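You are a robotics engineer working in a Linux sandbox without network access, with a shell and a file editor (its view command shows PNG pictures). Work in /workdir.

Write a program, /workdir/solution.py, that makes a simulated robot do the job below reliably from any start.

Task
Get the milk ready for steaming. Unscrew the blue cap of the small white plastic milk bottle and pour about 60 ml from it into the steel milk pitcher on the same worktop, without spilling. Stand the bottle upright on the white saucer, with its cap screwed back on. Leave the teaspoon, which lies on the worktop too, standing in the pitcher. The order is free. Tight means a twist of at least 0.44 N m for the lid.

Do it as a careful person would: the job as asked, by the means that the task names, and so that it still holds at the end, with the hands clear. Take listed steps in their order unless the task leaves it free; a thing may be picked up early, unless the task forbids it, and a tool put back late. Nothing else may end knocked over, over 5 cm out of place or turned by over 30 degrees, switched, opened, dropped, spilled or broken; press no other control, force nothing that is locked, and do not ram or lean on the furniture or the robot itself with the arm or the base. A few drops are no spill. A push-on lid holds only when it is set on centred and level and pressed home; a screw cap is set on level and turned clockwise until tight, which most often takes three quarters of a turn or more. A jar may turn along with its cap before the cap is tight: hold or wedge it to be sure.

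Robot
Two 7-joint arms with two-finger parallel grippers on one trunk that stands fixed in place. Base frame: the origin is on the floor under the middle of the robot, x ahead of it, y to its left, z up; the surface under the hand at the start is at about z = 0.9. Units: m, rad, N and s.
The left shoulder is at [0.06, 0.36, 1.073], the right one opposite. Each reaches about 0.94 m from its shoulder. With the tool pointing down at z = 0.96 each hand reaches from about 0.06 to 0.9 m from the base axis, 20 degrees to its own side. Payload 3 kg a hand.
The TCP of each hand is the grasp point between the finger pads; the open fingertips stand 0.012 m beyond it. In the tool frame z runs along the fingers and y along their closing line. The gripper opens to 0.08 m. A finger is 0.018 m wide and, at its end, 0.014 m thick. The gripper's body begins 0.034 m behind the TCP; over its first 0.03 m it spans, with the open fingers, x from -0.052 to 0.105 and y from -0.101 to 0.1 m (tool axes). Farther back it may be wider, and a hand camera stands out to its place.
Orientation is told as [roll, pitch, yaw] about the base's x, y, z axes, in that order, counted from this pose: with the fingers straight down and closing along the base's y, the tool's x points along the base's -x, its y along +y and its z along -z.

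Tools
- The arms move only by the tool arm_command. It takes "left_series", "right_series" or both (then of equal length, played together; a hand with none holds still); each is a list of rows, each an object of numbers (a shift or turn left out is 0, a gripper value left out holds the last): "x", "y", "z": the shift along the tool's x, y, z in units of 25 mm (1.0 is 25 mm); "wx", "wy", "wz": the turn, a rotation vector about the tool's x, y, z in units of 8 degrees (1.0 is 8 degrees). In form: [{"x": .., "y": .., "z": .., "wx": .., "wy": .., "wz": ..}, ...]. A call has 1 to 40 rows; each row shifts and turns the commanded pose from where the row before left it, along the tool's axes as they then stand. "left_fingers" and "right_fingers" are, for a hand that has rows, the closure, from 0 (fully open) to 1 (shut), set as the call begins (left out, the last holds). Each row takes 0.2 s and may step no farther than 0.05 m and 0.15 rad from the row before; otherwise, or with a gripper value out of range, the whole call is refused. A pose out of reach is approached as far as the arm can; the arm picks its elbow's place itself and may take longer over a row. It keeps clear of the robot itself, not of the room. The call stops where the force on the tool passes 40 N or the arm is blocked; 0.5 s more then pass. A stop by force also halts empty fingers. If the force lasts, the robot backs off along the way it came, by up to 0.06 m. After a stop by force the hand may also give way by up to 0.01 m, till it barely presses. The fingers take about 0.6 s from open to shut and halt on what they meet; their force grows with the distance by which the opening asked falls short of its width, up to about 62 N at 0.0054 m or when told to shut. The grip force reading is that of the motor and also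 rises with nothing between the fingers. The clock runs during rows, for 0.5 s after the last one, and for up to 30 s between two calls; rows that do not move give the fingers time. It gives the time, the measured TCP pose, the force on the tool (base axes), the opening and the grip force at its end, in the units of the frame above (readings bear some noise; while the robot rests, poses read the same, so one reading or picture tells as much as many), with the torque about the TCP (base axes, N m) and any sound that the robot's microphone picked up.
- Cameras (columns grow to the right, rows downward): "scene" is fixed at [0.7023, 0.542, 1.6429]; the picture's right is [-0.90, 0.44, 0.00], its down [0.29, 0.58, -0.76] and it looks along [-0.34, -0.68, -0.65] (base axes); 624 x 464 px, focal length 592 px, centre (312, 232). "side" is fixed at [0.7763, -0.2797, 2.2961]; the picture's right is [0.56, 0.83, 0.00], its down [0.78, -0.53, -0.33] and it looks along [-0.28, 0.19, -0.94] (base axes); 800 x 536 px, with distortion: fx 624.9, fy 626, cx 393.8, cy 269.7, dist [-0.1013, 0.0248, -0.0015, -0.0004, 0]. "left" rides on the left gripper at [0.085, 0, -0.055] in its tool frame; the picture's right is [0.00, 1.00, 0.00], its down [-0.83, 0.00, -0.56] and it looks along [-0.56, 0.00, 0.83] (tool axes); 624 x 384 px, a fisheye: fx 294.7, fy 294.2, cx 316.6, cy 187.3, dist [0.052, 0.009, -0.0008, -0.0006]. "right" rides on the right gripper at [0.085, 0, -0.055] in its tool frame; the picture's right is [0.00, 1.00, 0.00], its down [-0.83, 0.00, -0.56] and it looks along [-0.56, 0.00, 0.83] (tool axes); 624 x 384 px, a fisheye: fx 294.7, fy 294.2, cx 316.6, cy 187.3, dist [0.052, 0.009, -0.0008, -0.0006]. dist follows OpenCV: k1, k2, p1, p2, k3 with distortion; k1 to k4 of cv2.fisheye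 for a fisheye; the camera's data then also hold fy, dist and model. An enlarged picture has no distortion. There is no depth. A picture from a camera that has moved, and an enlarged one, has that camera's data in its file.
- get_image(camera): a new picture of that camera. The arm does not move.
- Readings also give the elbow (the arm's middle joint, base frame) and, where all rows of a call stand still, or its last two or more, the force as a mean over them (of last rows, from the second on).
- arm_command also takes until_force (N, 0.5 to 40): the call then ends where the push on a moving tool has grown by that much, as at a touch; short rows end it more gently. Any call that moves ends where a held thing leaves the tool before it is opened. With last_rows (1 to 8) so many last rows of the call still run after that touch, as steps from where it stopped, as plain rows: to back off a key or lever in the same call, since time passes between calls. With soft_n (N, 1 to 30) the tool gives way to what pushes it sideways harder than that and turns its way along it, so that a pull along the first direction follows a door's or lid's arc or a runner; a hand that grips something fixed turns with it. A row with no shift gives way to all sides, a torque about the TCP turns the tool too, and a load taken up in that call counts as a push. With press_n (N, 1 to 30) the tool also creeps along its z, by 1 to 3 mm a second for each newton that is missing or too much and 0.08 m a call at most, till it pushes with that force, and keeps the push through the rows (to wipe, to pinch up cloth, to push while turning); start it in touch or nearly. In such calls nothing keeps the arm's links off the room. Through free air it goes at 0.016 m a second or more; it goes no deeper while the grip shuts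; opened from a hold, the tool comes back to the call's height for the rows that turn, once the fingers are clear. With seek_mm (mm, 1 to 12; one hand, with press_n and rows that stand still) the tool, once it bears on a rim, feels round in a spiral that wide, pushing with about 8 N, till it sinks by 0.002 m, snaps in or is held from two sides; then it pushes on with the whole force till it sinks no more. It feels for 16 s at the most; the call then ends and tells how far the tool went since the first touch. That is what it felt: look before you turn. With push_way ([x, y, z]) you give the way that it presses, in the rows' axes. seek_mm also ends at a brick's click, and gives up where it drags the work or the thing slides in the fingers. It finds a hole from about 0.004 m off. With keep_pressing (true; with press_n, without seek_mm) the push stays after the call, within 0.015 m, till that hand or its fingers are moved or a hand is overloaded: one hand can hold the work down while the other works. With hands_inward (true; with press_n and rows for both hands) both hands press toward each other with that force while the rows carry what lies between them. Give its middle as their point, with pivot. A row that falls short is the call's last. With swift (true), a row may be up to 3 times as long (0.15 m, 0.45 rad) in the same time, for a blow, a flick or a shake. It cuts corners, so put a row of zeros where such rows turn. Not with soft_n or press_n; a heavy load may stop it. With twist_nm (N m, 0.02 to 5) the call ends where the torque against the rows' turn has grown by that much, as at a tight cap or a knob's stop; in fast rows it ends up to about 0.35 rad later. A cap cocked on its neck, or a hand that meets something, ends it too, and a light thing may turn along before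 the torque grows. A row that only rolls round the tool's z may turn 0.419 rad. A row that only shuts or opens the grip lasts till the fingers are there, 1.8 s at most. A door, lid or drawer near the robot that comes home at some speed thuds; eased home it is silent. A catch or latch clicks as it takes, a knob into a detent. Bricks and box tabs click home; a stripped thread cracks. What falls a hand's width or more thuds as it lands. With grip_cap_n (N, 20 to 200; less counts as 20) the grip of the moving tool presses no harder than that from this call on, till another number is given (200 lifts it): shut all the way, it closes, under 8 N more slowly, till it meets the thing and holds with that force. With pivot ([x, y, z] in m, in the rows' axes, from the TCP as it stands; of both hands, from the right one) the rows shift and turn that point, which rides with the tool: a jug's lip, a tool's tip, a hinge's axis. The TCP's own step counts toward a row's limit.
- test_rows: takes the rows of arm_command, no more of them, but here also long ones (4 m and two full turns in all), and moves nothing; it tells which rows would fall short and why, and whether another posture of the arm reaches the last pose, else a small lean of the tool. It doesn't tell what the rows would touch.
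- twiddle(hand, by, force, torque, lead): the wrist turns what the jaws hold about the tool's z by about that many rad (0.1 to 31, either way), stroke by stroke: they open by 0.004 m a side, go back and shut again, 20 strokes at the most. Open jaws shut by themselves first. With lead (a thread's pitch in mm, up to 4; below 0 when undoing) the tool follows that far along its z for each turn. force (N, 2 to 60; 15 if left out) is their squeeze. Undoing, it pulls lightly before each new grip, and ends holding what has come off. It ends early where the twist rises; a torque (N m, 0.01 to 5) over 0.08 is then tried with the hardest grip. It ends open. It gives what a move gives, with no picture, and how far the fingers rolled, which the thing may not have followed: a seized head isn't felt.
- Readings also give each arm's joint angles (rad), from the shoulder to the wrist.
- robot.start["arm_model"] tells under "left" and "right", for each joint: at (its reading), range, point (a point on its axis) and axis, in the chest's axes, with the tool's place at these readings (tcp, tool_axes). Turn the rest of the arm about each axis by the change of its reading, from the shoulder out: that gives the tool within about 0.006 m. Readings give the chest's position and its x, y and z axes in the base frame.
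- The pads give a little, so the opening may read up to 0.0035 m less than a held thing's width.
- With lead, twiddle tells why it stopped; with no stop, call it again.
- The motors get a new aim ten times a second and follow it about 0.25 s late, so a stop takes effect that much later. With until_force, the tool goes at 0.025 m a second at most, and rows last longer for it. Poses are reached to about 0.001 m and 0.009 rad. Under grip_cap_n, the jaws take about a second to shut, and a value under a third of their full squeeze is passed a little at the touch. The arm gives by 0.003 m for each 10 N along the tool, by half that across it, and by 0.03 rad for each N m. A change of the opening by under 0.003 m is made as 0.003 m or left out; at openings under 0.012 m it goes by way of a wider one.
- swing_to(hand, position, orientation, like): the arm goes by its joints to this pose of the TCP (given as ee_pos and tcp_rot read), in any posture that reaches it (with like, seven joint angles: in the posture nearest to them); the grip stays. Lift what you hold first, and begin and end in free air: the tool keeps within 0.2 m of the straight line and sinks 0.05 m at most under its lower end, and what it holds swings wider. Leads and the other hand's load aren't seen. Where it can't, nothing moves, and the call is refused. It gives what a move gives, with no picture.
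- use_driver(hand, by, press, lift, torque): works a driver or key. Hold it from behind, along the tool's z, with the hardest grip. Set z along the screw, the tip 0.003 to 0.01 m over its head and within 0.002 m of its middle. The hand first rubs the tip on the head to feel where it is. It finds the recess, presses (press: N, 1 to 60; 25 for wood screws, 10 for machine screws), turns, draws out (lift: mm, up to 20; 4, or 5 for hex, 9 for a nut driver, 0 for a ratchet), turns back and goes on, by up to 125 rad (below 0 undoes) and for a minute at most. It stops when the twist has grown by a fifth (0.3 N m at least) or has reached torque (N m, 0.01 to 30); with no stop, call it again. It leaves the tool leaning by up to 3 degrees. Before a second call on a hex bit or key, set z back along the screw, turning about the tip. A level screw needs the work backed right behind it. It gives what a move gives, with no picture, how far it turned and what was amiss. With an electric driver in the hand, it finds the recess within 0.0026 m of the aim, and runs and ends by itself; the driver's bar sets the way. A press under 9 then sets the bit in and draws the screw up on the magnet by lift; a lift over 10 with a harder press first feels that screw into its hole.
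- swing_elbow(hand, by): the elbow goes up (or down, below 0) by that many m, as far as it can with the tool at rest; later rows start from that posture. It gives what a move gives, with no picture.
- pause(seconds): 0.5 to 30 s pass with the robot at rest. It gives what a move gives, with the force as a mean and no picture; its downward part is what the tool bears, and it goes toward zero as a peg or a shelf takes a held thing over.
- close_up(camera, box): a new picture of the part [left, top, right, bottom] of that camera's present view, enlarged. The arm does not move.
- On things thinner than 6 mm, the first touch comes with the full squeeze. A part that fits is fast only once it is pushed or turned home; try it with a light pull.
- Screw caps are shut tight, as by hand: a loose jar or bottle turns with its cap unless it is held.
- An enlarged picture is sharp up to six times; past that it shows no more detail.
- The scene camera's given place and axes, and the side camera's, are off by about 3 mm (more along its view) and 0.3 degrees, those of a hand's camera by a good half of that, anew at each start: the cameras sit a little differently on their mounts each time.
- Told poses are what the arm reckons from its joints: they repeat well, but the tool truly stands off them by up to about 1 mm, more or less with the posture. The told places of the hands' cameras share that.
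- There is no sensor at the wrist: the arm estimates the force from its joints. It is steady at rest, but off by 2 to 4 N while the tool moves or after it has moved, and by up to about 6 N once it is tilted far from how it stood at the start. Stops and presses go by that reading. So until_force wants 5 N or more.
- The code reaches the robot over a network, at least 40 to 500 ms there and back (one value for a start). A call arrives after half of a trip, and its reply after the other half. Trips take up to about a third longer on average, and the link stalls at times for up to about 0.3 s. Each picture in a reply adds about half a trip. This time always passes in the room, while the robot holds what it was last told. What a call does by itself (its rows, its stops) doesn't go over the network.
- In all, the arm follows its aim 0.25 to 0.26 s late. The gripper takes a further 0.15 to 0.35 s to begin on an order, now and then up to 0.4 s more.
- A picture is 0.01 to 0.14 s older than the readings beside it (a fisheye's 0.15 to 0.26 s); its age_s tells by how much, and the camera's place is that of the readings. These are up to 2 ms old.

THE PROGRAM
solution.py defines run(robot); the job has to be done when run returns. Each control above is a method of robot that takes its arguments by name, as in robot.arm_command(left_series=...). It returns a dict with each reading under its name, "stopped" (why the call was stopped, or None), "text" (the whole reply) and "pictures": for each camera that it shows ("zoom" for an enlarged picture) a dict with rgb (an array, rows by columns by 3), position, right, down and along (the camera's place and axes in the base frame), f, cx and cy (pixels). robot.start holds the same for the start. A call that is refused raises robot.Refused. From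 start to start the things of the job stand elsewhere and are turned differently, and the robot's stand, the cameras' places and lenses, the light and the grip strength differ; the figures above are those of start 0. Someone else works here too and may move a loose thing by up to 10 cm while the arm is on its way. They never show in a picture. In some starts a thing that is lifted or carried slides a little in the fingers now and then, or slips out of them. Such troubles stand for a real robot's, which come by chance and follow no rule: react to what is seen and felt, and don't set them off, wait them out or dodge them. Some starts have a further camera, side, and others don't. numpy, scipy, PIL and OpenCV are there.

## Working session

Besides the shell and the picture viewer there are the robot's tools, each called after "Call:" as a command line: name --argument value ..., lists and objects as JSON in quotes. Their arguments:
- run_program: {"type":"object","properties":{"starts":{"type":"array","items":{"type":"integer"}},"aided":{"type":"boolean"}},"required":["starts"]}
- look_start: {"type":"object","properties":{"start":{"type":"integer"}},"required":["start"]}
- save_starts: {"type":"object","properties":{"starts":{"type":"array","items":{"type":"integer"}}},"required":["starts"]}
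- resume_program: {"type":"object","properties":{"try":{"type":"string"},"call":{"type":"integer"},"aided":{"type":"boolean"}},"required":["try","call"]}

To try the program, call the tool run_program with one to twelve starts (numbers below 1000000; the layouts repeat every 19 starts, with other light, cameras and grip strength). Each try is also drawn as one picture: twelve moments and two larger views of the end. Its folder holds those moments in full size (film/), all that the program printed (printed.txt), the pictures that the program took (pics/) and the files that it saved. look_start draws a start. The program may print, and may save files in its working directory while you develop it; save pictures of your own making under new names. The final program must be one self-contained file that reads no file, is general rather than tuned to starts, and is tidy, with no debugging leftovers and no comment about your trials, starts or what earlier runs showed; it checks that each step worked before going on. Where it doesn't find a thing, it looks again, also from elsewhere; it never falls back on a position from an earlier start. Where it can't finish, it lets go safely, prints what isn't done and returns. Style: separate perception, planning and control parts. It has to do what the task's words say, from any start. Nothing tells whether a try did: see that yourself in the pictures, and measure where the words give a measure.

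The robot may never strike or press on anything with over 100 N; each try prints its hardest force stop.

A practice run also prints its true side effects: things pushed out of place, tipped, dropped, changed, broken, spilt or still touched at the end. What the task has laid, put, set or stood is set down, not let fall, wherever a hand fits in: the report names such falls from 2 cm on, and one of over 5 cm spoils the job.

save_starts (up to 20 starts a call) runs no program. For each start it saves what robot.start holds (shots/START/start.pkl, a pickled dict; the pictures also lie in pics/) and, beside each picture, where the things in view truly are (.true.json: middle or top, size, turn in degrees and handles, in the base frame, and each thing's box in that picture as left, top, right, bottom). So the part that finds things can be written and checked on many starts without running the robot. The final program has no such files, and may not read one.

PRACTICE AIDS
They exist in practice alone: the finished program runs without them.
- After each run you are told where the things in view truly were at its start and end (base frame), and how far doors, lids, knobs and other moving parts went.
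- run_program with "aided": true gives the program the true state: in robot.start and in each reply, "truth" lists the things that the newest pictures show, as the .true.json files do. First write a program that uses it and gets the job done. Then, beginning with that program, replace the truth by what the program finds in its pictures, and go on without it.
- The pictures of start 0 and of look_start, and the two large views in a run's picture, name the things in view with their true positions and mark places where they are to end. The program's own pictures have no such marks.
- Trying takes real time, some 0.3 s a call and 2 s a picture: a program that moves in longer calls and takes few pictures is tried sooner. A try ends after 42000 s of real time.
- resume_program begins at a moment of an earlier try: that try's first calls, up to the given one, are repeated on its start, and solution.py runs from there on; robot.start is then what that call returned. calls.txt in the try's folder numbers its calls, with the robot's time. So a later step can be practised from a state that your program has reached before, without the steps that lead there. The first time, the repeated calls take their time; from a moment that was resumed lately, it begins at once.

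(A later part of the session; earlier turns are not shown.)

```bash
cd /workdir/dev && cat s_f.py
```

```text
# ============================================================================================ job

LOOK_RADIUS = {'bottle': 0.05, 'pitcher': 0.07, 'saucer': 0.085, 'spoon': 0.095, 'cap': 0.05}
GOOD_FIT = {'bottle': 0.45, 'pitcher': 0.42, 'saucer': 0.4, 'spoon': 0.38, 'cap': 0.4}
HELD_FIT, LEVEL_FIT, HANDLE_CONTRAST = 0.4, 0.15, 0.25
# For each hold: the opening of the fingers at which it is sound, and the force of the grip.
GRIPS = {'bottle': ((0.03, 0.046), 45), 'cap': ((0.036, 0.046), 45), 'body': ((0.058, 0.074), 50),
         'spoon': ((0.0008, 0.012), 60)}
MAY_SHARE_A_PLACE = {'bottle': 'saucer', 'saucer': 'bottle', 'cap': 'saucer', 'pitcher': 'spoon'}
ATTEMPTS = 4


class Job:
    """The steps of the job. Each takes up the work from wherever a trouble has left it."""

    def __init__(self, robot):
        self.body, self.planner = Body(robot), Planner(robot.start)
        self.places = {}
        self.cap_is_tight = True
        self.pitcher_in_doubt = False
        self.spoon_grip = None
        self.levels = []

    # ---- looking

    def survey(self):
        """Looks over the whole worktop with both hands."""
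        body, wides, zooms = self.body, [], []
        body.move_both({hand: pose_at([body.pose(hand)[0], SURVEY[0][hand][1], 1.31]) for hand in HANDS})
        for stop in SURVEY:
            body.move_both(stop)
            for hand in HANDS:
                wides.append(body.look(hand))
                if not stop[hand][3]:
                    zooms.append(body.zoom_box(hand, (160, 0, 472, 300)))
        views, body.trim = wides + zooms, calibrate(wides)
        for view in views:
            view.mount(body.trim[view.camera])
        bare = bare_worktop(wides)
        front, back = worktop_span(bare)
        for name in 'bottle', 'saucer', 'pitcher', 'spoon':
            guesses = self.vacant(name, search(name, views, (front, -0.45), (back - 0.05, 0.36)))
            fits = [max((refine(name, view, guess) for view in views), key=lambda found: found[1])
                    for guess in guesses]
            if not fits:
                raise Trouble(f'the {name} is not to be seen')
            self.places[name] = max(fits, key=lambda found: min(found[1], GOOD_FIT[name]))[0]
        self.planner.room = Room(self.places, *map_worktop(bare, self.places.values()))

    def vacant(self, name, guesses):
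        """The guesses at a thing's place at which no other thing stands."""
        taken = [place for each, place in self.places.items() if each not in (name, MAY_SHARE_A_PLACE.get(name))]
        return [guess for guess in guesses if all(apart(guess, place) > 0.035 for place in taken)]

    def spot(self, name, hand):
        """Finds a thing near its last place in a hand's present view; tells how far it is from there."""
        wide, last = self.body.look(hand), self.places[name]
        for guesses in (lambda: [last], lambda: self.vacant(name, search(name, [wide], last - 0.14, last + 0.14, 3))):
            for guess in guesses():
                close = self.body.zoom(wide, guess[:3] + OUTLINES[name][0][0][0, 2] * Z, LOOK_RADIUS[name])
                place, fit = refine(name, close, guess) if close else (None, 0)
                if fit > GOOD_FIT[name]:
                    self.places[name] = place
                    return apart(place, last) + 0.06 * abs(wrap(place[3] - last[3]))
        return None

    def find(self, name, hand):
        """Looks for a thing from one side after another, and then all over the worktop."""
        last = self.places[name]
        for place, attempt in [(last, k) for k in range(3)] + [(place, 0) for place in SWEEP] + [(last, 3), (last, 4)]:
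            self.places[name] = place
            option = self.choose(self.planner.viewpoints(hand, name, self.body.load(hand), attempt), needed=False)
            if option:
                self.go(option)
                if self.spot(name, hand) is not None:
                    return
        raise Trouble(f'the {name} is not to be seen')

    def measure(self, hand, eye):
        """Sees with a hand's camera how a held thing lies in the fingers; tells whether it could."""
        body = self.body
        hold, pose = body.hold[hand], body.pose(hand)
        axes, origin = hold.place(pose)
        middle, radius = (origin + 0.04 * axes[:, 2], 0.065) if hold.name == 'spoon' else (origin - 0.008 * Z, 0.04)
        view = body.zoom(body.look(eye), middle, radius)
        axes, origin, fit = locate_held(hold.name, view, axes, origin, axes_of(pose)[:, 1]) if view else (0, 0, 0)
        if fit > HELD_FIT:
            body.hold[hand] = Hold(hold.name, pose, axes, origin)
        return fit > HELD_FIT

    def mind_load(self, option):
        """Trims an option to how the held thing now lies in the fingers."""
        before = self.body.hold[option.hand]
        if before and self.measure(option.hand, option.hand):
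            option.adapt(before, self.body.hold[option.hand])

    def still_there(self, name, option, eye):
        """Whether the thing that an option aims at is in its place (None: not seen). Trims the option to it."""
        before = self.places[name]
        change = self.spot(name, eye)
        if change is None:
            return None
        if change < 0.012:
            option.follow(before, np.r_[self.places[name][:3], self.places[name][3] if name == 'spoon' else before[3]])
        return change < 0.012

    def watch_pitcher(self, option, sides, needed):
        """Posts the other hand where it sees into the pitcher while an option is carried out."""
        eye = other(option.hand)
        blockers = np.vstack([balls_at(pose, HAND_BALLS) for pose in option.poses[:2]])
        lookouts = self.planner.lookouts(eye, option.heading, sides, blockers)
        lookout = self.choose(lookouts, option.balls(option.poses), needed)
        if needed or lookout and lookout.cost < 9:
            self.go(lookout)
            if not self.still_there('pitcher', option, eye):
                raise Trouble('the pitcher is not where it was')

    # ---- getting about

    def choose(self, options, avoid=NO_LOAD, needed=True):
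        avoid = {hand: np.vstack([avoid, self.body.balls(other(hand))]) for hand in HANDS}
        for option in self.planner.rank(options, self.body.state(), avoid)[:12]:
            if self.body.can_follow(option.hand, option.route + option.poses[1:]):
                return option
        if needed:
            raise Trouble('no clear way was found')
        return None

    def go(self, option):
        self.body.move(option.hand, *option.route)

    def travel(self, hand, goal, height):
        start = self.body.pose(hand)
        if np.abs(start - goal).max() > 0.01:
            self.body.move(hand, *self.planner.arms[hand].route(start, goal, height))

    def park(self, *hands):
        for hand in hands:
            self.travel(hand, PARK[hand], 1.28)

    def approach(self, name, options):
        """Takes a hand along the best option to its last pose but one, with an eye on the thing."""
        for _ in range(5):
            option = self.choose(options())
            self.go(option)
            self.mind_load(option)
            there = self.still_there(name, option, option.hand)
            if there:
                if not self.body.hold[option.hand]:
                    self.body.fingers(option.hand, option.gap)
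                self.body.move(option.hand, option.poses[1], pace=0.7)
                if self.still_there(name, option, option.hand) in (True, None):
                    return option
                self.body.move(option.hand, option.poses[0], pace=0.7)
            elif there is None:
                self.find(name, option.hand)
        raise Trouble(f'the {name} does not stay in place')

    def take(self, hand, hold, least=None):
        """Shuts a hand, and makes sure that it has the thing."""
        (usual, most), force = GRIPS[hold.name]
        if not (least or usual) < self.body.grip(hand, force) < most:
            self.body.fingers(hand, min(most + 0.02, 0.08))
            raise Trouble(f'the {hand} hand did not get hold of the {hold.name}')
        self.body.hold[hand] = hold

    def put_down(self, option):
        """Ends a setting: lowers the held thing till it stands, lets go and draws the hand away."""
        body, hand, name = self.body, option.hand, self.body.holds(option.hand)
        body.move(hand, shifted(option.poses[2], 0.008 * Z), pace=0.6)
        if not body.touch(hand, shifted(option.poses[2], -0.012 * Z), 7.0):
            raise Trouble(f'the {name} met nothing to stand on')
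        body.hold[hand] = None
        self.places[name] = option.place * [1, 1, 1, name == 'spoon']
        body.fingers(hand, 0.022 if name == 'spoon' else 0.07)
        body.move(hand, shifted(body.pose(hand), 0.035 * Z), shifted(option.poses[0], 0.03 * Z), pace=0.7)

    def put_aside(self, hand, goal):
        """Puts what a hand holds down where either hand can take it to the goal."""
        hold = self.body.hold[hand]
        spots = self.planner.relay_spots(0.1 if hold.name == 'spoon' else 0.07, goal)
        option = self.choose(self.planner.settings(hand, hold, spots))
        self.go(option)
        self.mind_load(option)
        self.body.move(hand, option.poses[1], pace=0.7)
        self.put_down(option)

    # ---- the bottle

    def lift(self, name, hand, *onward):
        """Takes the loose cap, or the bottle by its cap, such that the hand also reaches the places that follow."""
        body = self.body
        option = self.approach(name, lambda: self.planner.cap_grasps(hand, name, onward))
        if body.touch(hand, option.poses[2], 8.0) and body.pose(hand)[2] > option.poses[2][2] + 0.003:
            raise Trouble(f'the {hand} hand met something on its way down to the cap')
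        pose = body.pose(hand)
        self.take(hand, Hold(name, pose, turn(Z, pose[3]), self.places[name][:3] + ROUND_TOPS[name][1] * Z))
        del self.places[name]
        body.move(hand, shifted(pose, 0.03 * Z), pace=0.5)
        self.measure(hand, hand)

    def bring_bottle(self, hand, *onward):
        """Gets the bottle into this hand, from the other one or from the worktop."""
        if not self.body.holder('bottle') and self.planner.cap_pitch(hand, self.places['bottle']) is None:
            self.park(hand)
            self.lift('bottle', other(hand))
        if self.body.holds(other(hand)) == 'bottle':
            self.put_aside(other(hand), onward[0])
        if self.body.holds(hand) != 'bottle':
            self.park(other(hand))
            self.lift('bottle', hand, *onward)

    def hand_over(self):
        """Gives the bottle that hangs in the left hand to the right one, which takes it by its body."""
        body, top = self.body, MEETING + (CAP_TOP - BOTTLE_HEIGHT) * Z
        self.park('right')
        self.travel('left', body.hold['left'].pose_for(top, -np.pi / 2), top[2])
        self.measure('left', 'left')
        body.move('left', body.hold['left'].pose_for(top, -np.pi / 2))
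        body.fingers('right', 0.08, rows=1)
        body.move('right', *WAY_IN)
        body.move('right', STATION, pace=0.5)
        self.take('right', Hold('body', body.pose('right'), turn(Z, np.pi / 2), MEETING))
        if np.linalg.norm(body.pose('left')[4:]) > 0.05:
            body.hold['left'] = None
            self.grip_top()

    def hand_back(self):
        """Lets the right hand go of the bottle that the left hand has by its top."""
        body = self.body
        body.hold['right'] = None
        body.fingers('right', 0.08)
        body.move('right', shifted(body.pose('right'), -0.09 * Y), pace=0.6)
        body.move('right', WAY_IN[0], PARK['right'])

    def lip(self):
        return self.body.hold['right'].place(self.body.pose('right'))[1]

    def present_bottle(self, aside=(0.02, 0)):
        """Holds the bottle upright at the meeting place, with the left hand over it."""
        body = self.body
        upright = body.hold['right'].pose_for(MEETING, np.pi / 2)
        if apart(body.pose('right'), upright) > 0.03:
            self.park('left')
        self.travel('right', upright, body.pose('right')[2])
        self.travel('left', pose_at(MEETING + [*aside, 0.09]), MEETING[2] + 0.08)

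    def hold_bottle_aside(self):
        self.park('left')
        self.travel('right', ASIDE, ASIDE[2])

    def grip_top(self):
        """Centres the empty left hand on the top of the bottle that the right hand holds, and shuts it."""
        body, top = self.body, self.lip() + (CAP_TOP - BOTTLE_HEIGHT) * Z
        grasp = pose_at(top + (CAP_GRASP - CAP_TOP) * Z, -np.pi / 2)
        body.fingers('left', 0.07)
        body.move('left', np.r_[at_height(grasp, max(body.pose('left')[2], grasp[2])), grasp[3:]], grasp, pace=0.8)
        self.take('left', Hold('bottle', body.pose('left'), turn(Z, -np.pi / 2), top))
        self.measure('left', 'left')

    def unscrew(self):
        body = self.body
        body.hold['left'], self.cap_is_tight = None, False
        for _ in range(2):
            if 'come off' in body.twiddle('left', by=-12.0, force=45, torque=2.0, lead=-3)['text']:
                pose = body.pose('left')
                body.hold['left'] = Hold('cap', pose, turn(Z, pose[3]), pose[:3] + (CAP_TOP - CAP_GRASP) * Z)
                body.move('left', shifted(pose, 0.03 * Z), pace=0.4)
                return
        raise Trouble('the cap did not come off')

    def take_cap(self):
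        """Gets the cap into the left hand: off the bottle, or from wherever it fell."""
        body = self.body
        if not body.hold['left']:
            self.present_bottle()
            if cap_shows(body.look('left'), self.lip()):
                self.places.pop('cap', None)
                self.grip_top()
            else:
                self.places.setdefault('cap', np.r_[at_height(MEETING, TABLE), 0])
                self.hold_bottle_aside()
                self.find('cap', 'left')
                self.lift('cap', 'left')
        if body.holds('left') == 'bottle':
            self.unscrew()

    def view_mouth(self):
        """Sees how the open bottle and the cap lie in the hands."""
        for aside in (0.02, 0), (0.02, 0.015), (0.01, -0.015):
            self.present_bottle(aside)
            if self.measure('right', 'left') and self.measure('left', 'left'):
                return
        raise Trouble('the mouth of the bottle or the cap is not to be seen')

    def open_bottle(self):
        if self.body.holds('right') != 'body':
            self.bring_bottle('left', at_height(MEETING, TABLE))
            self.hand_over()
        self.take_cap()
        self.view_mouth()

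    def screw_cap_on(self):
        body = self.body
        self.take_cap()
        self.view_mouth()
        self.view_mouth()
        seat = body.hold['left'].pose_for(self.lip() + 0.006 * Z, 0)
        body.move('left', shifted(seat, 0.04 * Z), shifted(seat, 0.016 * Z), pace=0.6)
        body.touch('left', shifted(seat, -0.008 * Z), 6.0)
        if body.pose('left')[2] > seat[2] + 0.004:
            body.play({'left': [body.pose('left')] * 5}, press_n=8, seek_mm=4)
        body.hold['left'] = None
        reply = body.twiddle('left', by=14.0, force=30, torque=0.65, lead=3)
        if 'rose to the torque' not in reply['text'] or reply['fingers rolled'] < 2.5:
            raise Trouble('the cap did not run down its thread')
        self.grip_top()
        pose = body.pose('left')
        if not body.touch('left', shifted(pose, 0.015 * Z), 8.0):
            body.hold['left'] = Hold('cap', pose, *body.hold['left'].place(pose))
            body.move('left', shifted(pose, 0.04 * Z), pace=0.4)
            raise Trouble('the cap did not stand a light pull')
        body.move('left', pose)
        self.cap_is_tight = True

    def close_bottle(self):
        if not self.cap_is_tight:
            self.screw_cap_on()
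        if self.body.holds('right') == 'body':
            if not self.body.hold['left']:
                self.present_bottle()
                self.grip_top()
            self.hand_back()

    def stand_bottle(self):
        body, saucer = self.body, self.places['saucer']
        hand = 'left' if self.planner.cap_pitch('left', saucer) == 0 else 'right'
        self.bring_bottle(hand, saucer)
        self.put_down(self.approach('saucer', lambda: self.planner.settings(
            hand, body.hold[hand], [(self.places['saucer'][:3] + SAUCER_FLOOR * Z, 0)])))
        self.find('bottle', hand)
        if apart(self.places['bottle'], self.places['saucer']) > 0.015:
            raise Trouble('the bottle does not stand in the middle of the saucer')

    # ---- pouring

    def pour(self):
        body, planner = self.body, self.planner
        self.open_bottle()
        if self.pitcher_in_doubt:
            self.hold_bottle_aside()
            self.find('pitcher', 'left')
            self.view_mouth()
        self.pitcher_in_doubt = True
        self.park('left')
        option = self.choose(planner.pours(body.hold['right']))
        self.go(option)
        option.load = body.load('right')
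        self.watch_pitcher(option, 105, needed=True)
        try:
            body.move('right', option.poses[1], pace=0.5)
            if self.still_there('pitcher', option, 'left') is False:
                raise Trouble('the pitcher is not where it was')
            self.fill(option.heading)
        finally:
            body.move('right', option.poses[0], pace=0.5)
        self.park('left')

    def gauge(self, wide):
        """Reads the level in the pitcher; tells how much has been poured in all."""
        pitcher = self.places['pitcher']
        bounds = self.levels[-1] + np.array([-0.002, 0.008]) if self.levels else (0.025, 0.072)
        for _ in range(2):
            view = self.body.zoom(wide, pitcher[:3] + 0.07 * Z, 0.05)
            height, fit = milk_level(view, pitcher, *bounds) if view else (0, 0)
            if fit > LEVEL_FIT:
                self.levels.append(height)
                return milk_below(height) - milk_below(self.levels[0])
        raise Trouble('the level of the milk is not to be seen')

    def fill(self, heading):
        """Tilts the bottle bit by bit, while the left hand's camera follows the level in the pitcher."""
        body, wide, tilts = self.body, self.body.look('left'), [TILTS[0]]
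        poses = np.array([self.planner.pour_pose(body.hold['right'], heading, tilt)[0] for tilt in TILTS])

        def tip(onward):
            tilts.extend(onward)
            if body.play({'right': [np.array([np.interp(tilt, TILTS, each) for each in poses.T]) for tilt in onward]}):
                raise Trouble('the pouring hand was stopped')

        poured, tilt = self.gauge(wide), np.radians(38)
        try:
            for _ in range(3):
                if poured > TARGET_ML - 5:
                    return
                tip(np.linspace(tilts[-1], tilt, 7)[1:])
                if len(self.levels) == 1:
                    self.measure('right', 'left')
                dosing, wait = Dosing(tilt, body.readings['clock'] - 1.5, poured), None
                for _ in range(40):
                    poured = self.gauge(wide)
                    wait = dosing.update(body.readings['clock'], poured)
                    if wait is not None:
                        break
                    tip(np.linspace(tilts[-1], dosing.tilt, 3)[1:])
                tilt = tilts[-1]
                tip([tilt] * int(round((wait or 0) / 0.2)) + list(tilt - np.radians([7, 13, 16, 16, 16, 16, 16])))
                poured = self.gauge(wide)
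            if poured < TARGET_ML - 10:
                raise Trouble('too little milk has come out')
        finally:
            tip(np.linspace(tilts[-1], TILTS[0], 2 + int((tilts[-1] - TILTS[0]) / 0.07))[1:])
            self.gauge(wide)

    # ---- the spoon

    def lift_spoon(self, kind):
        body = self.body
        option = self.approach('spoon', lambda: self.planner.spoon_grasps(self.places['spoon'], kind))
        hand = option.hand
        body.move(hand, shifted(option.poses[2], 0.006 * Z), pace=0.7)
        if body.touch(hand, shifted(option.poses[2], -0.005 * Z), 5.0):
            body.move(hand, shifted(body.pose(hand), 0.0007 * Z))
        self.take(hand, option.hold, 0.003 * (kind == 'stand'))
        del self.places['spoon']
        self.spoon_grip = kind
        body.move(hand, shifted(body.pose(hand), 0.025 * Z), pace=0.5)
        body.move(hand, option.poses[0])
        self.measure(hand, hand)

    def fetch_spoon(self):
        """Gets the spoon into a hand that can stand it, laying it down in a better place first if need be."""
        for _ in range(6):
            hand = self.body.holder('spoon')
            if hand and self.spoon_grip == 'stand':
                return hand
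            if hand:
                self.put_aside(hand, [0.55, 0])
            else:
                self.park(*HANDS)
                direct = self.choose(self.planner.spoon_grasps(self.places['spoon'], 'stand'), needed=False)
                self.lift_spoon('stand' if direct else 'carry')
        raise Trouble('the spoon cannot be taken so as to stand it')

    def spoon_stands(self, hand):
        self.park(other(hand))
        self.body.fingers(hand, 0.08, rows=1)
        self.find('pitcher', hand)
        pitcher = self.places['pitcher']
        view = self.body.zoom(self.body.look(hand), pitcher[:3] + RIM_HEIGHT * Z, 0.05)
        return view is not None and handle_contrast(view, pitcher) > HANDLE_CONTRAST

    def stand_spoon(self):
        body = self.body
        if apart(self.places.get('spoon', Z), self.places['pitcher']) < 0.06 and self.spoon_stands('left'):
            return
        hand = self.fetch_spoon()
        self.park(other(hand))
        self.find('pitcher', hand)
        option = self.choose(self.planner.spoon_standings(hand, body.hold[hand]))
        self.go(option)
        self.mind_load(option)
        self.watch_pitcher(option, 180, needed=False)
        body.move(hand, option.poses[1], pace=0.5)
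        body.touch(hand, 1.8 * option.poses[2] - 0.8 * option.poses[1], 5.0)
        body.look(other(hand))
        body.hold[hand], self.places['spoon'] = None, self.places['pitcher']
        body.fingers(hand, 0.014)
        back = shifted(body.pose(hand), -0.04 * axes_of(body.pose(hand))[:, 2])
        body.move(hand, back, shifted(back, 0.12 * Z), pace=0.6)
        if not self.spoon_stands(hand):
            raise Trouble('the spoon does not show in the pitcher')

    # ---- troubles

    def recover(self):
        """Finds out what the hands still hold, and draws empty hands back from what they were at."""
        body = self.body
        body.call('pause', seconds=1.5)
        for hand in HANDS:
            hold, pose = body.hold[hand], body.pose(hand)
            if hold and not GRIPS[hold.name][0][0] < body.gap(hand) < GRIPS[hold.name][0][1]:
                body.hold[hand], name = None, 'bottle' if hold.name == 'body' else hold.name
                if name != 'bottle' or not body.hold[other(hand)]:
                    below = at_height(hold.place(pose)[1], TABLE)
                    on_saucer = apart(below, self.places['saucer']) < 0.04
                    self.places[name] = np.r_[below + SAUCER_FLOOR * Z * on_saucer, 0]
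            if not body.hold[hand] and pose[2] < 1.28:
                back = self.planner.arms[hand].drawn_in(shifted(pose, -0.09 * axes_of(pose)[:, 2]))
                body.play({hand: body.eased(hand, [back], 0.6)})

    def attempt(self, step):
        """Tries a step until it works; tells whether it did."""
        for _ in range(ATTEMPTS):
            try:
                try:
                    step()
                    return True
                except Trouble as trouble:
                    print('Trouble:', trouble)
                    self.recover()
            except Trouble as trouble:
                print('Trouble:', trouble)
        return False

    def let_go(self):
        """Puts down whatever the hands hold, and takes them out of the way."""
        body = self.body
        for hand in HANDS:
            if body.holds(hand) in ('cap', 'spoon'):
                if body.holds('right') == 'body':
                    self.hold_bottle_aside()
                self.put_aside(hand, MEETING)
        if body.holds('right') == 'body':
            if not body.hold['left']:
                self.present_bottle()
                self.grip_top()
            self.hand_back()
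        if body.holder('bottle'):
            self.put_aside(body.holder('bottle'), MEETING)
        self.park(*HANDS)


def run(robot):
    job = Job(robot)
    steps = [(job.survey, 'finding the things'), (job.pour, 'pouring the milk'),
             (job.close_bottle, 'screwing the cap back on'), (job.stand_bottle, 'standing the bottle on the saucer'),
             (job.stand_spoon, 'standing the spoon in the pitcher')]
    while steps and job.attempt(steps[0][0]):
        del steps[0]
    if not job.attempt(job.let_go):
        steps.append((job.let_go, 'getting the hands clear'))
    if steps:
        print('Not done:', ', '.join(words for _, words in steps))
```

```bash
cd /workdir/dev && cat s_b.py s_c.py
```

```text
# ===================================================================================== perception

def blur(image, sigma):
    return cv2.GaussianBlur(image, (0, 0), sigma)


class View:
    """A picture with its camera's place and lens. `trim` corrects the camera's mounting."""

    def __init__(self, picture, camera, trim):
        self.picture, self.camera = picture, camera
        self.mount(trim)
        rgb = picture['rgb'].astype(np.float32)
        self.grey = np.log(rgb.mean(2) + 10)
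        self.blue = (rgb[..., 2] - rgb[..., 0]) / (rgb[..., 2] + rgb[..., 0] + 20)
        self.free = np.zeros(self.grey.shape, np.uint8)
        self.free[2:-2, 2:-2] = 1

    def mount(self, trim):
        axes = np.array([self.picture[key] for key in ('right', 'down', 'along')], float).T
        self.position = np.asarray(self.picture['position'], float) + axes @ trim[:3]
        self.axes = axes @ turn(trim[3:], 1.0)

    def hide(self, balls):
        """Leaves out the parts of the picture that these balls (x, y, z, radius) cover."""
        for ball in balls:
            way = ball[:3] - self.position
            reach = np.linalg.norm(way)
            if reach > 1.1 * ball[3] and way @ self.axes[:, 2] > ball[3] * (self.picture.get('model') != 'fisheye'):
                across = unit(np.cross(way, self.axes[:, 2] + 0.01 * self.axes[:, 0]))
                circle = level(np.arange(0, 2 * np.pi, 0.3))[:, :2] @ [across, np.cross(way / reach, across)]
                edge = self.project(ball[:3] + circle * ball[3] / np.sqrt(1 - (ball[3] / reach) ** 2))
                cv2.fillPoly(self.free, [np.clip(edge, -1e4, 1e4).astype(np.int32)], 0)
        return self

    def project(self, points):
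        lens = self.picture
        x, y, z = np.moveaxis((points - self.position) @ self.axes, -1, 0)
        if lens.get('model') == 'fisheye':
            radius = np.hypot(x, y)
            angle = np.arctan2(radius, z)
            scale = angle * np.polyval([*lens['dist'][::-1], 1.0], angle ** 2) / np.maximum(radius, 1e-9)
        else:
            scale = 1 / np.maximum(z, 1e-6)
        return np.stack([lens['cx'] + lens['f'] * x * scale,
                         lens['cy'] + lens.get('fy', lens['f']) * y * scale], -1)

    def sample(self, image, points):
        """The image's values at a 2-D array of points, and which of these are in sight."""
        pixels = np.clip(self.project(points), -1e4, 1e4).astype(np.float32)
        values = cv2.remap(image, pixels, None, cv2.INTER_LINEAR, borderMode=cv2.BORDER_REPLICATE)
        return values, cv2.remap(self.free, pixels, None, cv2.INTER_NEAREST) > 0

    def pixel_size(self, point):
        return np.linalg.norm(point - self.position) / self.picture['f']


class Grid:
    """A horizontal raster with rows along x and columns along y."""

    def __init__(self, low, high, step):
        self.low, self.step = np.array(low[:2], float), step
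        self.xy = np.stack(np.meshgrid(*[np.arange(a, b, step) for a, b in zip(low[:2], high)],
                                       indexing='ij'), -1)
        self.shape = self.xy.shape[:2]

    def points(self, z):
        return np.dstack([self.xy, np.full(self.shape, z)])

    def cells(self, points):
        index = np.rint((points[..., :2] - self.low) / self.step).astype(int)
        return tuple(np.moveaxis(np.clip(index, 0, np.array(self.shape) - 1), -1, 0))


WORKTOP = Grid((0.2, -0.7), (1.1, 0.6), 0.0015)


def grain(view):
    """The worktop's speckle as this view would show it from straight above, at unit contrast."""
    flat, inside = view.sample(view.grey, WORKTOP.points(TABLE))
    band = blur(flat, 1.2) - blur(flat, 4)
    return band / np.sqrt(blur(band * band, 4) + 1e-4) * cv2.erode(inside.astype(np.uint8), np.ones((7, 7)))


def match_grain(first, second, half=14, reach=7):
    """Pairs of raster cells at which two grain images show the same patch."""
    pairs = []
    edge = half + reach
    for row, col in itertools.product(*[range(edge, size - edge, 3 * half) for size in first.shape]):
        patch = first[row - half:row + half + 1, col - half:col + half + 1]
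        window = second[row - edge:row + edge + 1, col - edge:col + edge + 1]
        if not (patch.all() and window.all()):
            continue
        score = cv2.matchTemplate(window, patch, cv2.TM_CCOEFF_NORMED)
        i, j = np.unravel_index(score.argmax(), score.shape)
        if score[i, j] > 0.6 and 0 < i < 2 * reach and 0 < j < 2 * reach:
            shift = [i + vertex(*score[i - 1:i + 2, j]), j + vertex(*score[i, j - 1:j + 2])]
            pairs.append([(row, col), np.add((row, col), shift) - reach])
    return np.reshape(pairs, (-1, 2, 2))


def vertex(before, peak, after):
    """Where, from -0.5 to 0.5, the parabola through three samples peaks."""
    return np.clip(0.5 * (after - before) / np.maximum(2 * peak - before - after, 1e-9), -0.5, 0.5)


def calibrate(views):
    """The mounting error of each hand camera, from patches of the worktop seen in several views."""
    grains = [grain(view) for view in views]
    owners, spots = [], []
    for i, j in itertools.combinations(range(len(views)), 2):
        pairs = match_grain(grains[i], grains[j])
        owners += [(i, j)] * len(pairs)
        spots += list(WORKTOP.low + pairs * WORKTOP.step)
    if len(spots) < 50:
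        return {hand: np.zeros(6) for hand in HANDS}
    owners = np.array(owners)
    spots = np.dstack([spots, np.full(owners.shape, TABLE)])
    spread = np.r_[np.tile([0.002] * 3 + [0.003] * 3, 2), np.tile([0.0003] * 3 + [0.0005] * 3, len(views))]
    rays = spots - np.array([view.position for view in views])[owners]

    def misfit(scaled):
        errors = (scaled * spread).reshape(-1, 6)
        origins, turns = [], []
        for view, own in zip(views, errors[2:]):
            trim = errors[HANDS.index(view.camera)] + own
            origins.append(view.position + view.axes @ trim[:3])
            turns.append(view.axes @ trim[3:])
        origin, ray = np.array(origins)[owners], rays + np.cross(np.array(turns)[owners], rays)
        hit = origin[..., :2] + ray[..., :2] * (TABLE - origin[..., 2:]) / ray[..., 2:]
        gap = (hit[:, 0] - hit[:, 1]).ravel() / 0.0005
        return np.r_[gap / (1 + gap ** 2) ** 0.25, scaled]

    errors = least_squares(misfit, np.zeros(len(spread))).x * spread
    return dict(zip(HANDS, errors[:12].reshape(2, 6)))


def disc(radius):
    size = 2 * int(radius / WORKTOP.step) + 1
    return cv2.getStructuringElement(cv2.MORPH_ELLIPSE, (size, size))


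def bare_worktop(views):
    """The cells of the worktop at which two views from well apart show the same speckle."""
    grains = [grain(view) for view in views]
    power = [blur(image * image, 6) + 0.1 for image in grains]
    agreement = np.zeros(WORKTOP.shape, np.float32)
    for i, j in itertools.combinations(range(len(views)), 2):
        if np.linalg.norm(views[i].position - views[j].position) > 0.1:
            agreement = np.maximum(agreement, blur(grains[i] * grains[j], 6) / np.sqrt(power[i] * power[j]))
    return agreement > 0.55


def worktop_span(bare):
    """The x of the worktop's front and back edge."""
    central = np.abs(WORKTOP.xy[0, :, 1]) < 0.25
    breaks = np.flatnonzero(np.r_[True, bare[1:-1, central].mean(1) < 0.4, True])
    longest = np.diff(breaks).argmax()
    return WORKTOP.xy[breaks[longest:longest + 2], 0, 0]


def map_worktop(bare, places):
    """Two maps of distances, the given places left aside: to anything that isn't bare worktop, and
    to the clutter at its sides."""
    taken = cv2.morphologyEx(1 - bare.astype(np.uint8), cv2.MORPH_CLOSE, disc(0.018))
    taken = cv2.morphologyEx(taken, cv2.MORPH_OPEN, disc(0.013))
    for place in places:
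        taken[np.linalg.norm(WORKTOP.xy - place[:2], axis=-1) < 0.07] = 0
    front, back = worktop_span(bare)
    x = WORKTOP.xy[..., 0]
    taken[x < front] = 1
    _, labels = cv2.connectedComponents(taken * ((x > front + 0.025) & (x < back - 0.025)))
    clutter = np.isin(labels, labels[:, [0, -1]]) & (labels > 0)
    return [cv2.distanceTransform(1 - mask.astype(np.uint8), cv2.DIST_L2, 5) * WORKTOP.step
            for mask in (taken, clutter)]
CAP_RADIUS, CAP_HEIGHT, CAP_TOP = 0.021, 0.016, 0.156
RIM_RADIUS, RIM_HEIGHT = 0.031, 0.097
SAUCER_RADIUS, SAUCER_HEIGHT = 0.06, 0.017
ROUND_TOPS = {'bottle': (CAP_RADIUS, CAP_TOP), 'pitcher': (RIM_RADIUS, RIM_HEIGHT),
              'saucer': (SAUCER_RADIUS, SAUCER_HEIGHT), 'cap': (CAP_RADIUS, CAP_HEIGHT)}


def ring(radius, z, angles=np.linspace(-np.pi, np.pi, 90, endpoint=False)):
    return level(angles) * np.reshape(radius, (-1, 1)) + z * Z


def rim(start, end, count):
    """A stretch of the pitcher's rim; the spout is at angle 0."""
    angles = np.linspace(start, end, count)
    return ring(np.interp(np.degrees(np.abs(wrap(angles))), [0, 5, 10, 15, 20, 25, 32],
                          [0.0388, 0.0382, 0.0366, 0.0346, 0.033, 0.032, 0.0309]), RIM_HEIGHT, angles)


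def spoon_height(along):
    """How high a lying spoon is, so far from its middle toward the bowl."""
    return np.interp(along, [-0.07, -0.055, -0.04, 0.018, 0.07], [0.002, 0.002, 0.0035, 0.013, 0.0105])


def spoon_half_width(along):
    return np.maximum(np.interp(along, [-0.06, -0.03, 0.018], [0.0042, 0.0037, 0.0018]),
                      0.0141 * np.sqrt(np.clip(1 - ((along - 0.0487) / 0.0217) ** 2, 0, 1)))


def spoon_edges(start, end, count):
    along = np.linspace(start, end, count)
    return [np.stack([along, side * spoon_half_width(along), spoon_height(along)], -1) for side in (1, -1)]


# The edges that each thing shows, in its own frame, grouped in parts that must all be seen.
OUTLINES = {
    'bottle': [[ring(CAP_RADIUS - 0.0003, CAP_TOP - 0.0003)]],
    'saucer': [[ring(SAUCER_RADIUS, SAUCER_HEIGHT)]],
    'pitcher': [[rim(0.5, 2 * np.pi - 0.5, 90)], [rim(-0.5, 0.5, 30)]],
    'spoon': [spoon_edges(-0.066, -0.026, 20), spoon_edges(-0.024, 0.018, 20), spoon_edges(0.029, 0.069, 24)],
    'cap': [[ring(CAP_RADIUS - 0.0003, CAP_HEIGHT - 0.0003)]],
}


def edge_field(image, sigma):
    """Edge directions as doubled angles, of length near 1 where an edge outdoes the usual texture."""
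    down, across = np.gradient(blur(image, sigma))
    power = down ** 2 + across ** 2
    usual = np.median(np.r_[power[power > 1e-9], 1e-9])
    field = np.dstack([across ** 2 - down ** 2, 2 * across * down]) / (power + 4 * usual)[..., None]
    return field.astype(np.float32)


def fine_detail(view):
    """Contrast finer than the worktop's speckle, as polished steel shows it."""
    power = blur((blur(view.grey, 0.7) - blur(view.grey, 1.6)) ** 2, 1.5)
    return np.log1p(power / (np.median(power) + 1e-9))


def colour_fit(name, view):
    """From 0 to 1 for each pixel: how well its colour suits the thing's top."""
    if name in ('bottle', 'cap'):
        return np.clip(view.blue / 0.2, 0, 1)
    if name == 'saucer':
        return np.clip((view.grey - np.float32(np.percentile(view.grey, 20))) / 0.6, 0, 1)
    return np.ones_like(view.grey)


def mosaic(views, plane, feature, sharpness):
    """The mean of a feature over the views that see each point, the closest views counting most."""
    total, weights = 0, 1e-3
    for view in views:
        reach = np.linalg.norm(plane - view.position, axis=-1)
        seen = view.sample(view.grey, plane)[1]
        weight = (seen * (0.001 * view.picture['f'] / reach) ** sharpness)[..., None]
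        total, weights = total + np.atleast_3d(feature(view)) * weight, weights + weight
    return (total / weights).astype(np.float32)


def round_top_score(name, views, grid):
    radius, height = ROUND_TOPS[name]
    plane = grid.points(TABLE + height)
    field = mosaic(views, plane, lambda view: edge_field(view.sample(view.grey, plane)[0], 0.7), 2)
    colour = mosaic(views, plane, lambda view: view.sample(colour_fit(name, view), plane)[0], 2)
    cells = np.arange(-int(radius / grid.step) - 4, int(radius / grid.step) + 5)
    offset = cells[None] + 1j * cells[:, None]
    band = np.exp(-0.5 * (np.abs(offset) - radius / grid.step) ** 2)
    kernel = band / band.sum() * np.exp(2j * np.angle(offset))
    edges = cv2.filter2D(field[..., 0], -1, kernel.real) + cv2.filter2D(field[..., 1], -1, kernel.imag)
    return edges * blur(colour, 0.4 * radius / grid.step) ** 2, np.zeros(grid.shape)


def spoon_score(views, grid):
    """A spoon is a shiny bowl and a shiny handle with plain worktop around them."""
    plane = grid.points(TABLE + 0.008)
    detail = mosaic(views, plane, lambda view: view.sample(fine_detail(view), plane)[0], 4)[..., 0]
    across, along = np.meshgrid(*[np.arange(-0.09, 0.0901, grid.step)] * 2)
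    yaws = np.arange(-np.pi, np.pi, np.pi / 36)
    scores = []
    for yaw in yaws:
        u, v = along * np.cos(yaw) + across * np.sin(yaw), across * np.cos(yaw) - along * np.sin(yaw)
        outside = np.maximum(np.abs(v) - spoon_half_width(u), np.abs(u) - 0.07)
        masks = [(outside < 0) & (u > 0.028), (outside < 0.001) & (u < 0.028),
                 (outside > 0.008) & (outside < 0.018)]
        bowl, handle, around = [cv2.filter2D(detail, -1, mask / mask.sum()) for mask in masks]
        scores.append(np.minimum(bowl - around, 2 * (handle - around)))
    return np.max(scores, 0), yaws[np.argmax(scores, 0)]


def search(name, views, low, high, count=4):
    """The likeliest places (x, y, z, yaw) of a thing on the worktop between two corners."""
    grid = Grid(np.subtract(low[:2], 0.09), np.add(high[:2], 0.09), 0.002 if name == 'spoon' else 0.00125)
    score, yaws = spoon_score(views, grid) if name == 'spoon' else round_top_score(name, views, grid)
    score[((grid.xy < low[:2]) | (grid.xy > high[:2])).any(-1)] = -1
    places = []
    for _ in range(count):
        cell = np.unravel_index(score.argmax(), score.shape)
        places.append(np.r_[grid.xy[cell], TABLE, yaws[cell]])
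        score[np.linalg.norm(grid.xy - grid.xy[cell], axis=-1) < 0.04] = -1
    return places


def outline_score(view, parts):
    """A function that tells, for many poses of an outline, how well the picture's edges run along it."""
    field = edge_field(view.grey, 0.8)

    def score(turns, origins, tolerance):
        soft = blur(field, max(tolerance / view.pixel_size(origins[0] + turns[0] @ parts[0][0][0]), 0.8))
        scores = []
        for lines in parts:
            points = np.concatenate(lines) @ turns.transpose(0, 2, 1) + origins[:, None]
            tangents = np.concatenate([np.gradient(line, axis=0) for line in lines]) @ turns.transpose(0, 2, 1)
            way = view.project(points + 0.1 * tangents) - view.project(points)
            doubled = 2 * np.arctan2(way[..., 1], way[..., 0])
            edges, inside = view.sample(soft, points)
            along = -(edges[..., 0] * np.cos(doubled) + edges[..., 1] * np.sin(doubled))
            scores.append((along * inside).sum(1) / np.maximum(inside.sum(1), 0.5 * inside.shape[1]))
        return 0.5 * (np.mean(scores, 0) + np.min(scores, 0))

    return score


def border_score(view, borders, facing):
    """A function that tells, for many poses of a round thing, how well its borders show in a picture."""

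    def score(turns, origins, tolerance):
        pixel = view.pixel_size(origins[0])
        width, total = max(tolerance, 1.2 * pixel), 0
        for image, radius, z, middle, half, (out, up) in borders:
            angles = facing + np.radians(np.linspace(middle - half, middle + half, 40))
            soft = blur(view.blue / 0.15 if image == 'blue' else view.grey / 0.3, 0.7 * width / pixel)
            sides = [ring(radius + step * out, z + step * up, angles) @ turns.transpose(0, 2, 1) + origins[:, None]
                     for step in (-width, width)]
            total += np.tanh(view.sample(soft, sides[0])[0] - view.sample(soft, sides[1])[0]).mean(1)
        return total / len(borders)

    return score


def best_pose(score, axes, origin, moves, reaches, steps=(0.001, 0.0004, 0.00016)):
    """The best pose, and its score, within so many steps along each of the moves (shift and turn)."""
    for step in steps:
        twists = step * np.array(list(itertools.product(*[range(-n, n + 1) for n in reaches]))) @ moves
        turns = Rotation.from_rotvec(twists[:, 3:]).as_matrix() @ axes
        best = score(turns, origin + twists[:, :3], 0.6 * step).argmax()
        axes, origin, reaches = turns[best], origin + twists[best, :3], np.minimum(reaches, 3)
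    return axes, origin, score(axes[None], origin[None], 0)[0]


def refine(name, view, place):
    """The place near this one at which a thing's outline fits a close view, and how well (0 to 1)."""
    parts = OUTLINES[name]
    moves = np.diag([1, 1, 0, 0, 0, 20])[[0, 1, 5]]
    axes, origin, fit = best_pose(outline_score(view, parts[:1] if name == 'pitcher' else parts), turn(Z, place[3]),
                                  place[:3], moves, [7, 7, 5 * (name == 'spoon')])
    if name == 'pitcher':
        axes, origin, fit = best_pose(outline_score(view, parts), axes, origin, moves[2:], [157], [0.001])
    colour, seen = view.sample(colour_fit(name, view), origin + parts[0][0][None] * [0.8, 0.8, 1])
    return np.r_[origin, bearing(axes[:, 0])], fit * (colour * seen).sum() / max(seen.sum(), 1)


# Arcs at which a round thing's picture changes: the picture (blue or grey), radius, height over the
# thing's top, middle and half-width in degrees from the camera's side, and the way (out, up) it fades.
CAP_TOP_BORDERS = [('blue', 0.0205, 0, 180, 70, (1, 0)), ('grey', 0.0205, 0, 0, 60, (1, 0))]
BORDERS = {
    'cap': CAP_TOP_BORDERS + [('blue', CAP_RADIUS, -CAP_HEIGHT, 0, 60, (0, -1))],
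    'bottle': CAP_TOP_BORDERS + [('blue', CAP_RADIUS, -0.0203, 0, 60, (0, -1))],
    'body': [('grey', 0.0167, 0, 0, 90, (-1, 0)), ('grey', 0.0167, 0, 180, 90, (-1, 0)),
             ('blue', 0.0183, -0.014, 0, 65, (-1, 0)), ('blue', 0.0208, -0.0185, 0, 80, (1, 0))],
}
# The spoon's outline as it hangs over its tip, with its hollow toward -x.
SPOON_TIP = np.array([0.07, 0, 0.0105])
HANGING_SPOON = [[(line - SPOON_TIP)[:, ::-1] * [-1, 1, -1] for line in lines] for lines in OUTLINES['spoon']]


def locate_held(name, view, axes, origin, hinge):
    """The pose near this one of a thing that may have slid and swung about the fingers' closing line."""
    if name == 'spoon':
        moves = np.array([[*axes[:, 2], 0, 0, 0], [*np.cross(hinge, -2 * axes[:, 2]), *(20 * hinge)],
                          [*hinge, 0, 0, 0]])
        view.free[:] = 1
        return best_pose(outline_score(view, HANGING_SPOON[1:]), axes, origin, moves, [14, 14, 3])
    sight = unit(origin - view.position)
    across = unit(np.cross(sight, hinge))
    depth = 25 * np.linalg.norm(origin - view.position)
    moves = np.vstack([np.c_[[across, np.cross(sight, across), depth * sight], np.zeros((3, 3))],
                       np.r_[0, 0, 0, 40 * hinge]])
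    score = border_score(view, BORDERS[name], bearing(-sight @ axes))
    axes, origin, _ = best_pose(score, axes, origin, moves, [12, 10, 4, 0], [0.001])
    return best_pose(score, axes, origin, moves, [3, 3, 2, 4], [0.001, 0.0004, 0.00016, 0.00006])


def cap_shows(view, lip):
    """Whether the bottle's mouth is covered by the blue cap."""
    return np.median(view.sample(view.blue, lip + ring(0.008, 0)[None])[0]) > 0.12


def handle_contrast(view, pitcher):
    """How clearly a spoon's handle crosses the plain milk, in a view from over the pitcher."""
    grid = Grid(pitcher[:2] - 0.04, pitcher[:2] + 0.04, 0.0005)
    grey = view.sample(view.grey, grid.points(TABLE + RIM_HEIGHT))[0]
    inner = np.linalg.norm(grid.xy - pitcher[:2], axis=-1) < 0.017
    across, along = np.meshgrid(*[np.arange(-0.012, 0.0121, grid.step)] * 2)
    best = 0
    for yaw in np.arange(0, np.pi, np.pi / 24):
        u, v = along * np.cos(yaw) + across * np.sin(yaw), across * np.cos(yaw) - along * np.sin(yaw)
        bands = [(np.abs(u) < 0.008) & (np.abs(v - offset) < 0.001) for offset in (-0.005, 0, 0.005)]
        left, middle, right = [cv2.filter2D(grey, -1, band / band.sum()) for band in bands]
        ridge = np.maximum(np.minimum(left, right) - middle, middle - np.maximum(left, right))
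        best = max(best, ridge[inner].max())
    return best


def wall_radius(height):
    """The pitcher's inner radius at this height over the worktop."""
    return np.interp(height, [0.02, 0.042, 0.052, 0.062, 0.082, RIM_HEIGHT],
                     [0.041, 0.0384, 0.0368, 0.0349, 0.031, 0.0304])


def milk_below(height):
    """The ml that the pitcher holds up to this height, give or take a constant."""
    heights = np.linspace(0, height, 200)
    return np.mean(np.pi * wall_radius(heights) ** 2) * height * 1e6


def milk_level(view, pitcher, low, high):
    """The height, between two bounds, of the line where the milk meets the pitcher's far wall."""
    heights = np.arange(low - 0.002, high + 0.002, 0.0001)
    angles = bearing(pitcher[:3] - view.position) + np.radians(np.linspace(-60, 60, 120))
    wall = pitcher[:3] + level(angles) * wall_radius(heights)[:, None, None] + heights[:, None, None] * Z
    grey, seen = view.sample(view.grey, wall)
    sight = view.position - wall
    crossing = wall + sight * (pitcher[2] + RIM_HEIGHT - wall[..., 2:]) / sight[..., 2:]
    seen &= np.linalg.norm((crossing - pitcher[:3])[..., :2], axis=-1) < RIM_RADIUS - 0.003
    slope = np.gradient(cv2.GaussianBlur(grey, (0, 0), sigmaX=3, sigmaY=3), axis=0)
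    score = ((np.tanh(np.abs(slope) / 0.015) * seen).sum(1) / np.maximum(seen.sum(1), 30))[20:-20]
    return heights[20 + score.argmax()], score.max()
```

```bash
cd /workdir/dev && ls ../runs | tail -30; grep -n "TROUBLE" ../runs/016_start41/log.txt | cut -c1-250; echo; grep -n "TROUBLE" ../runs/016_start56/log.txt | cut -c1-250; grep -B8 -m1 "TROUBLE" ../runs/016_start41/log.txt | cut -c1-330; echo; grep -B8 -m1 "TROUBLE" ../runs/016_start56/log.txt | cut -c1-330
```

```text
009_start48
009_start50
009_start51
009_start52
009_start53
009_start54
009_start55
010_start55
011_start47
012_start47
013_start47
014_start38
014_start40
014_start43
014_start48
014_start53
014_start55
015_start55
016_start38
016_start39
016_start40
016_start41
016_start44
016_start45
016_start46
016_start49
016_start52
016_start54
016_start55
016_start56
187:   TROUBLE the right hand did not get where it was sent (stopped in row 16 (right hand): the arm was blocked (forearm on something outside); the commanded pose is now the measured one)
205:   TROUBLE the right hand did not get where it was sent (stopped in row 2 (right hand): the arm was blocked (forearm on something outside); the commanded pose is now the measured one)
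211:   TROUBLE the right hand did not get where it was sent (stopped in row 3 (right hand): the arm was blocked (forearm on something outside); the commanded pose is now the measured one)
215:   TROUBLE the right hand did not get where it was sent (stopped in row 2 (right hand): the arm was blocked (forearm on something outside); the commanded pose is now the measured one)
245:   TROUBLE the right hand did not get where it was sent (stopped in row 7 (right hand): the arm was blocked (forearm on something outside); the commanded pose is now the measured one)
251:   TROUBLE the right hand did not get where it was sent (stopped in row 2 (right hand): the arm was blocked (forearm on something outside); the commanded pose is now the measured one)
257:   TROUBLE the right hand did not get where it was sent (stopped in row 1 (right hand): the arm was blocked (forearm on something outside); the commanded pose is now the measured one)
265:   TROUBLE the left hand did not get where it was sent (stopped in row 13 (right hand): the arm was blocked (forearm on something outside); the commanded pose is now the measured one)

177:   TROUBLE the pouring hand was stopped
181:   TROUBLE the right hand did not get where it was sent (stopped in row 10 (right hand): the arm was blocked (forearm on something outside); the commanded pose is now the measured one)
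189:   TROUBLE the right hand did not get where it was sent (stopped in row 17 (right hand): the arm was blocked (forearm on something outside); the commanded pose is now the measured one)
195:   TROUBLE the right hand did not get where it was sent (stopped in row 3 (right hand): the arm was blocked (forearm on something outside); the commanded pose is now the measured one)
200:   TROUBLE the right hand did not get where it was sent (stopped in row 4 (right hand): the arm was blocked (forearm on something outside); the commanded pose is now the measured one)
229:   TROUBLE the right hand did not get where it was sent (stopped in row 40 (right hand): the arm was blocked (forearm on something outside); the commanded pose is now the measured one)
235:   TROUBLE the right hand did not get where it was sent (stopped in row 3 (right hand): the arm was blocked (forearm on something outside); the commanded pose is now the measured one)
240:   TROUBLE the right hand did not get where it was sent (stopped in row 4 (right hand): the arm was blocked (forearm on something outside); the commanded pose is now the measured one)
246:   TROUBLE the right hand did not get where it was sent (stopped in row 4 (right hand): the arm was blocked (forearm on something outside); the commanded pose is now the measured one)
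101 t=183.0 attempt/pour arm_command {right: 14} | r [0.4557, 0.0538, 1.1362] [-0.002, -1.387, 2.115] F[-1.8, 1.1, -1.2] g0.066 50.8 el[0.29, -0.49, 1.26] 
      T milk bottle [0.449, 0.065, 1.151] 56.0 9
102 t=186.7 park/travel arm_command {left: 15} | l [0.4204, 0.3408, 1.3787] [-0.004, 0.002, 0.001] F[1.1, -1.8, 1.8] g0.0406 43.8 el[-0.01, 0.37, 1.39] 
      T lid [0.421, 0.34, 1.374] -61.0 0
103 t=191.1 present_bottle/travel arm_command {right: 16} | r [0.5171, 0.0351, 1.1485] [-0.043, -1.524, 1.621] F[-4.4, -1.0, -1.6] g0.0654 45.5 el[0.3, -0.53, 1.22] | STOP stopped in row 16 (right hand): the arm was blocked (forearm on something outside); the commanded pose is now the measured one
    {'the right forearm leant on something, up to 92 N': '', 'hardest press of base, trunk or arm so far': '43 N', 'stops so far': 1, 'stopped in row 16 (right hand)': 'the arm was blocked (forearm on something outside); the commanded pose is now the measured one'} [[0.12, 0.04, -0.65]]
      T milk bottle [0.517, 0.048, 1.165] 22.0 2
      T lid [0.42, 0.342, 1.374] -61.0 0
   TROUBLE the right hand did not get where it was sent (stopped in row 16 (right hand): the arm was blocked (forearm on something outside); the commanded pose is now the measured one)

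   level 61.9 ml 298.9 score 0.8 tilt 76.4 t 166.9
95 t=169.7 pour/fill arm_command {right: 10} | r [0.4731, -0.0138, 1.0034] [-0.002, -0.467, 2.463] F[-0.7, -1.2, 1.1] g0.0672 36.7 el[0.29, -0.47, 1.28] 
      T milk bottle [0.459, -0.003, 1.003] -178.0 61
96 t=169.7 fill/gauge close_up {camera: left, box: [270, 75, 363, 167]} 
   level 63.5 ml 305.0 score 0.92 tilt 60.9 t 169.7
97 t=172.8 pour/fill arm_command {right: 11} | r [0.4621, -0.0044, 1.0035] [0.0, -0.84, 2.463] F[-0.2, 1.4, 1.3] g0.0672 36.8 el[0.32, -0.49, 1.23] | STOP stopped in row 8 (right hand): the arm was blocked (forearm on something outside); the commanded pose is now the measured one
    {'the right forearm leant on something, up to 33 N': '', 'stops so far': 1, 'stopped in row 8 (right hand)': 'the arm was blocked (forearm on something outside); the commanded pose is now the measured one'} [[-0.36, -0.25, 0.3]]
      T milk bottle [0.449, 0.005, 1.009] 170.0 40
   TROUBLE the pouring hand was stopped
```

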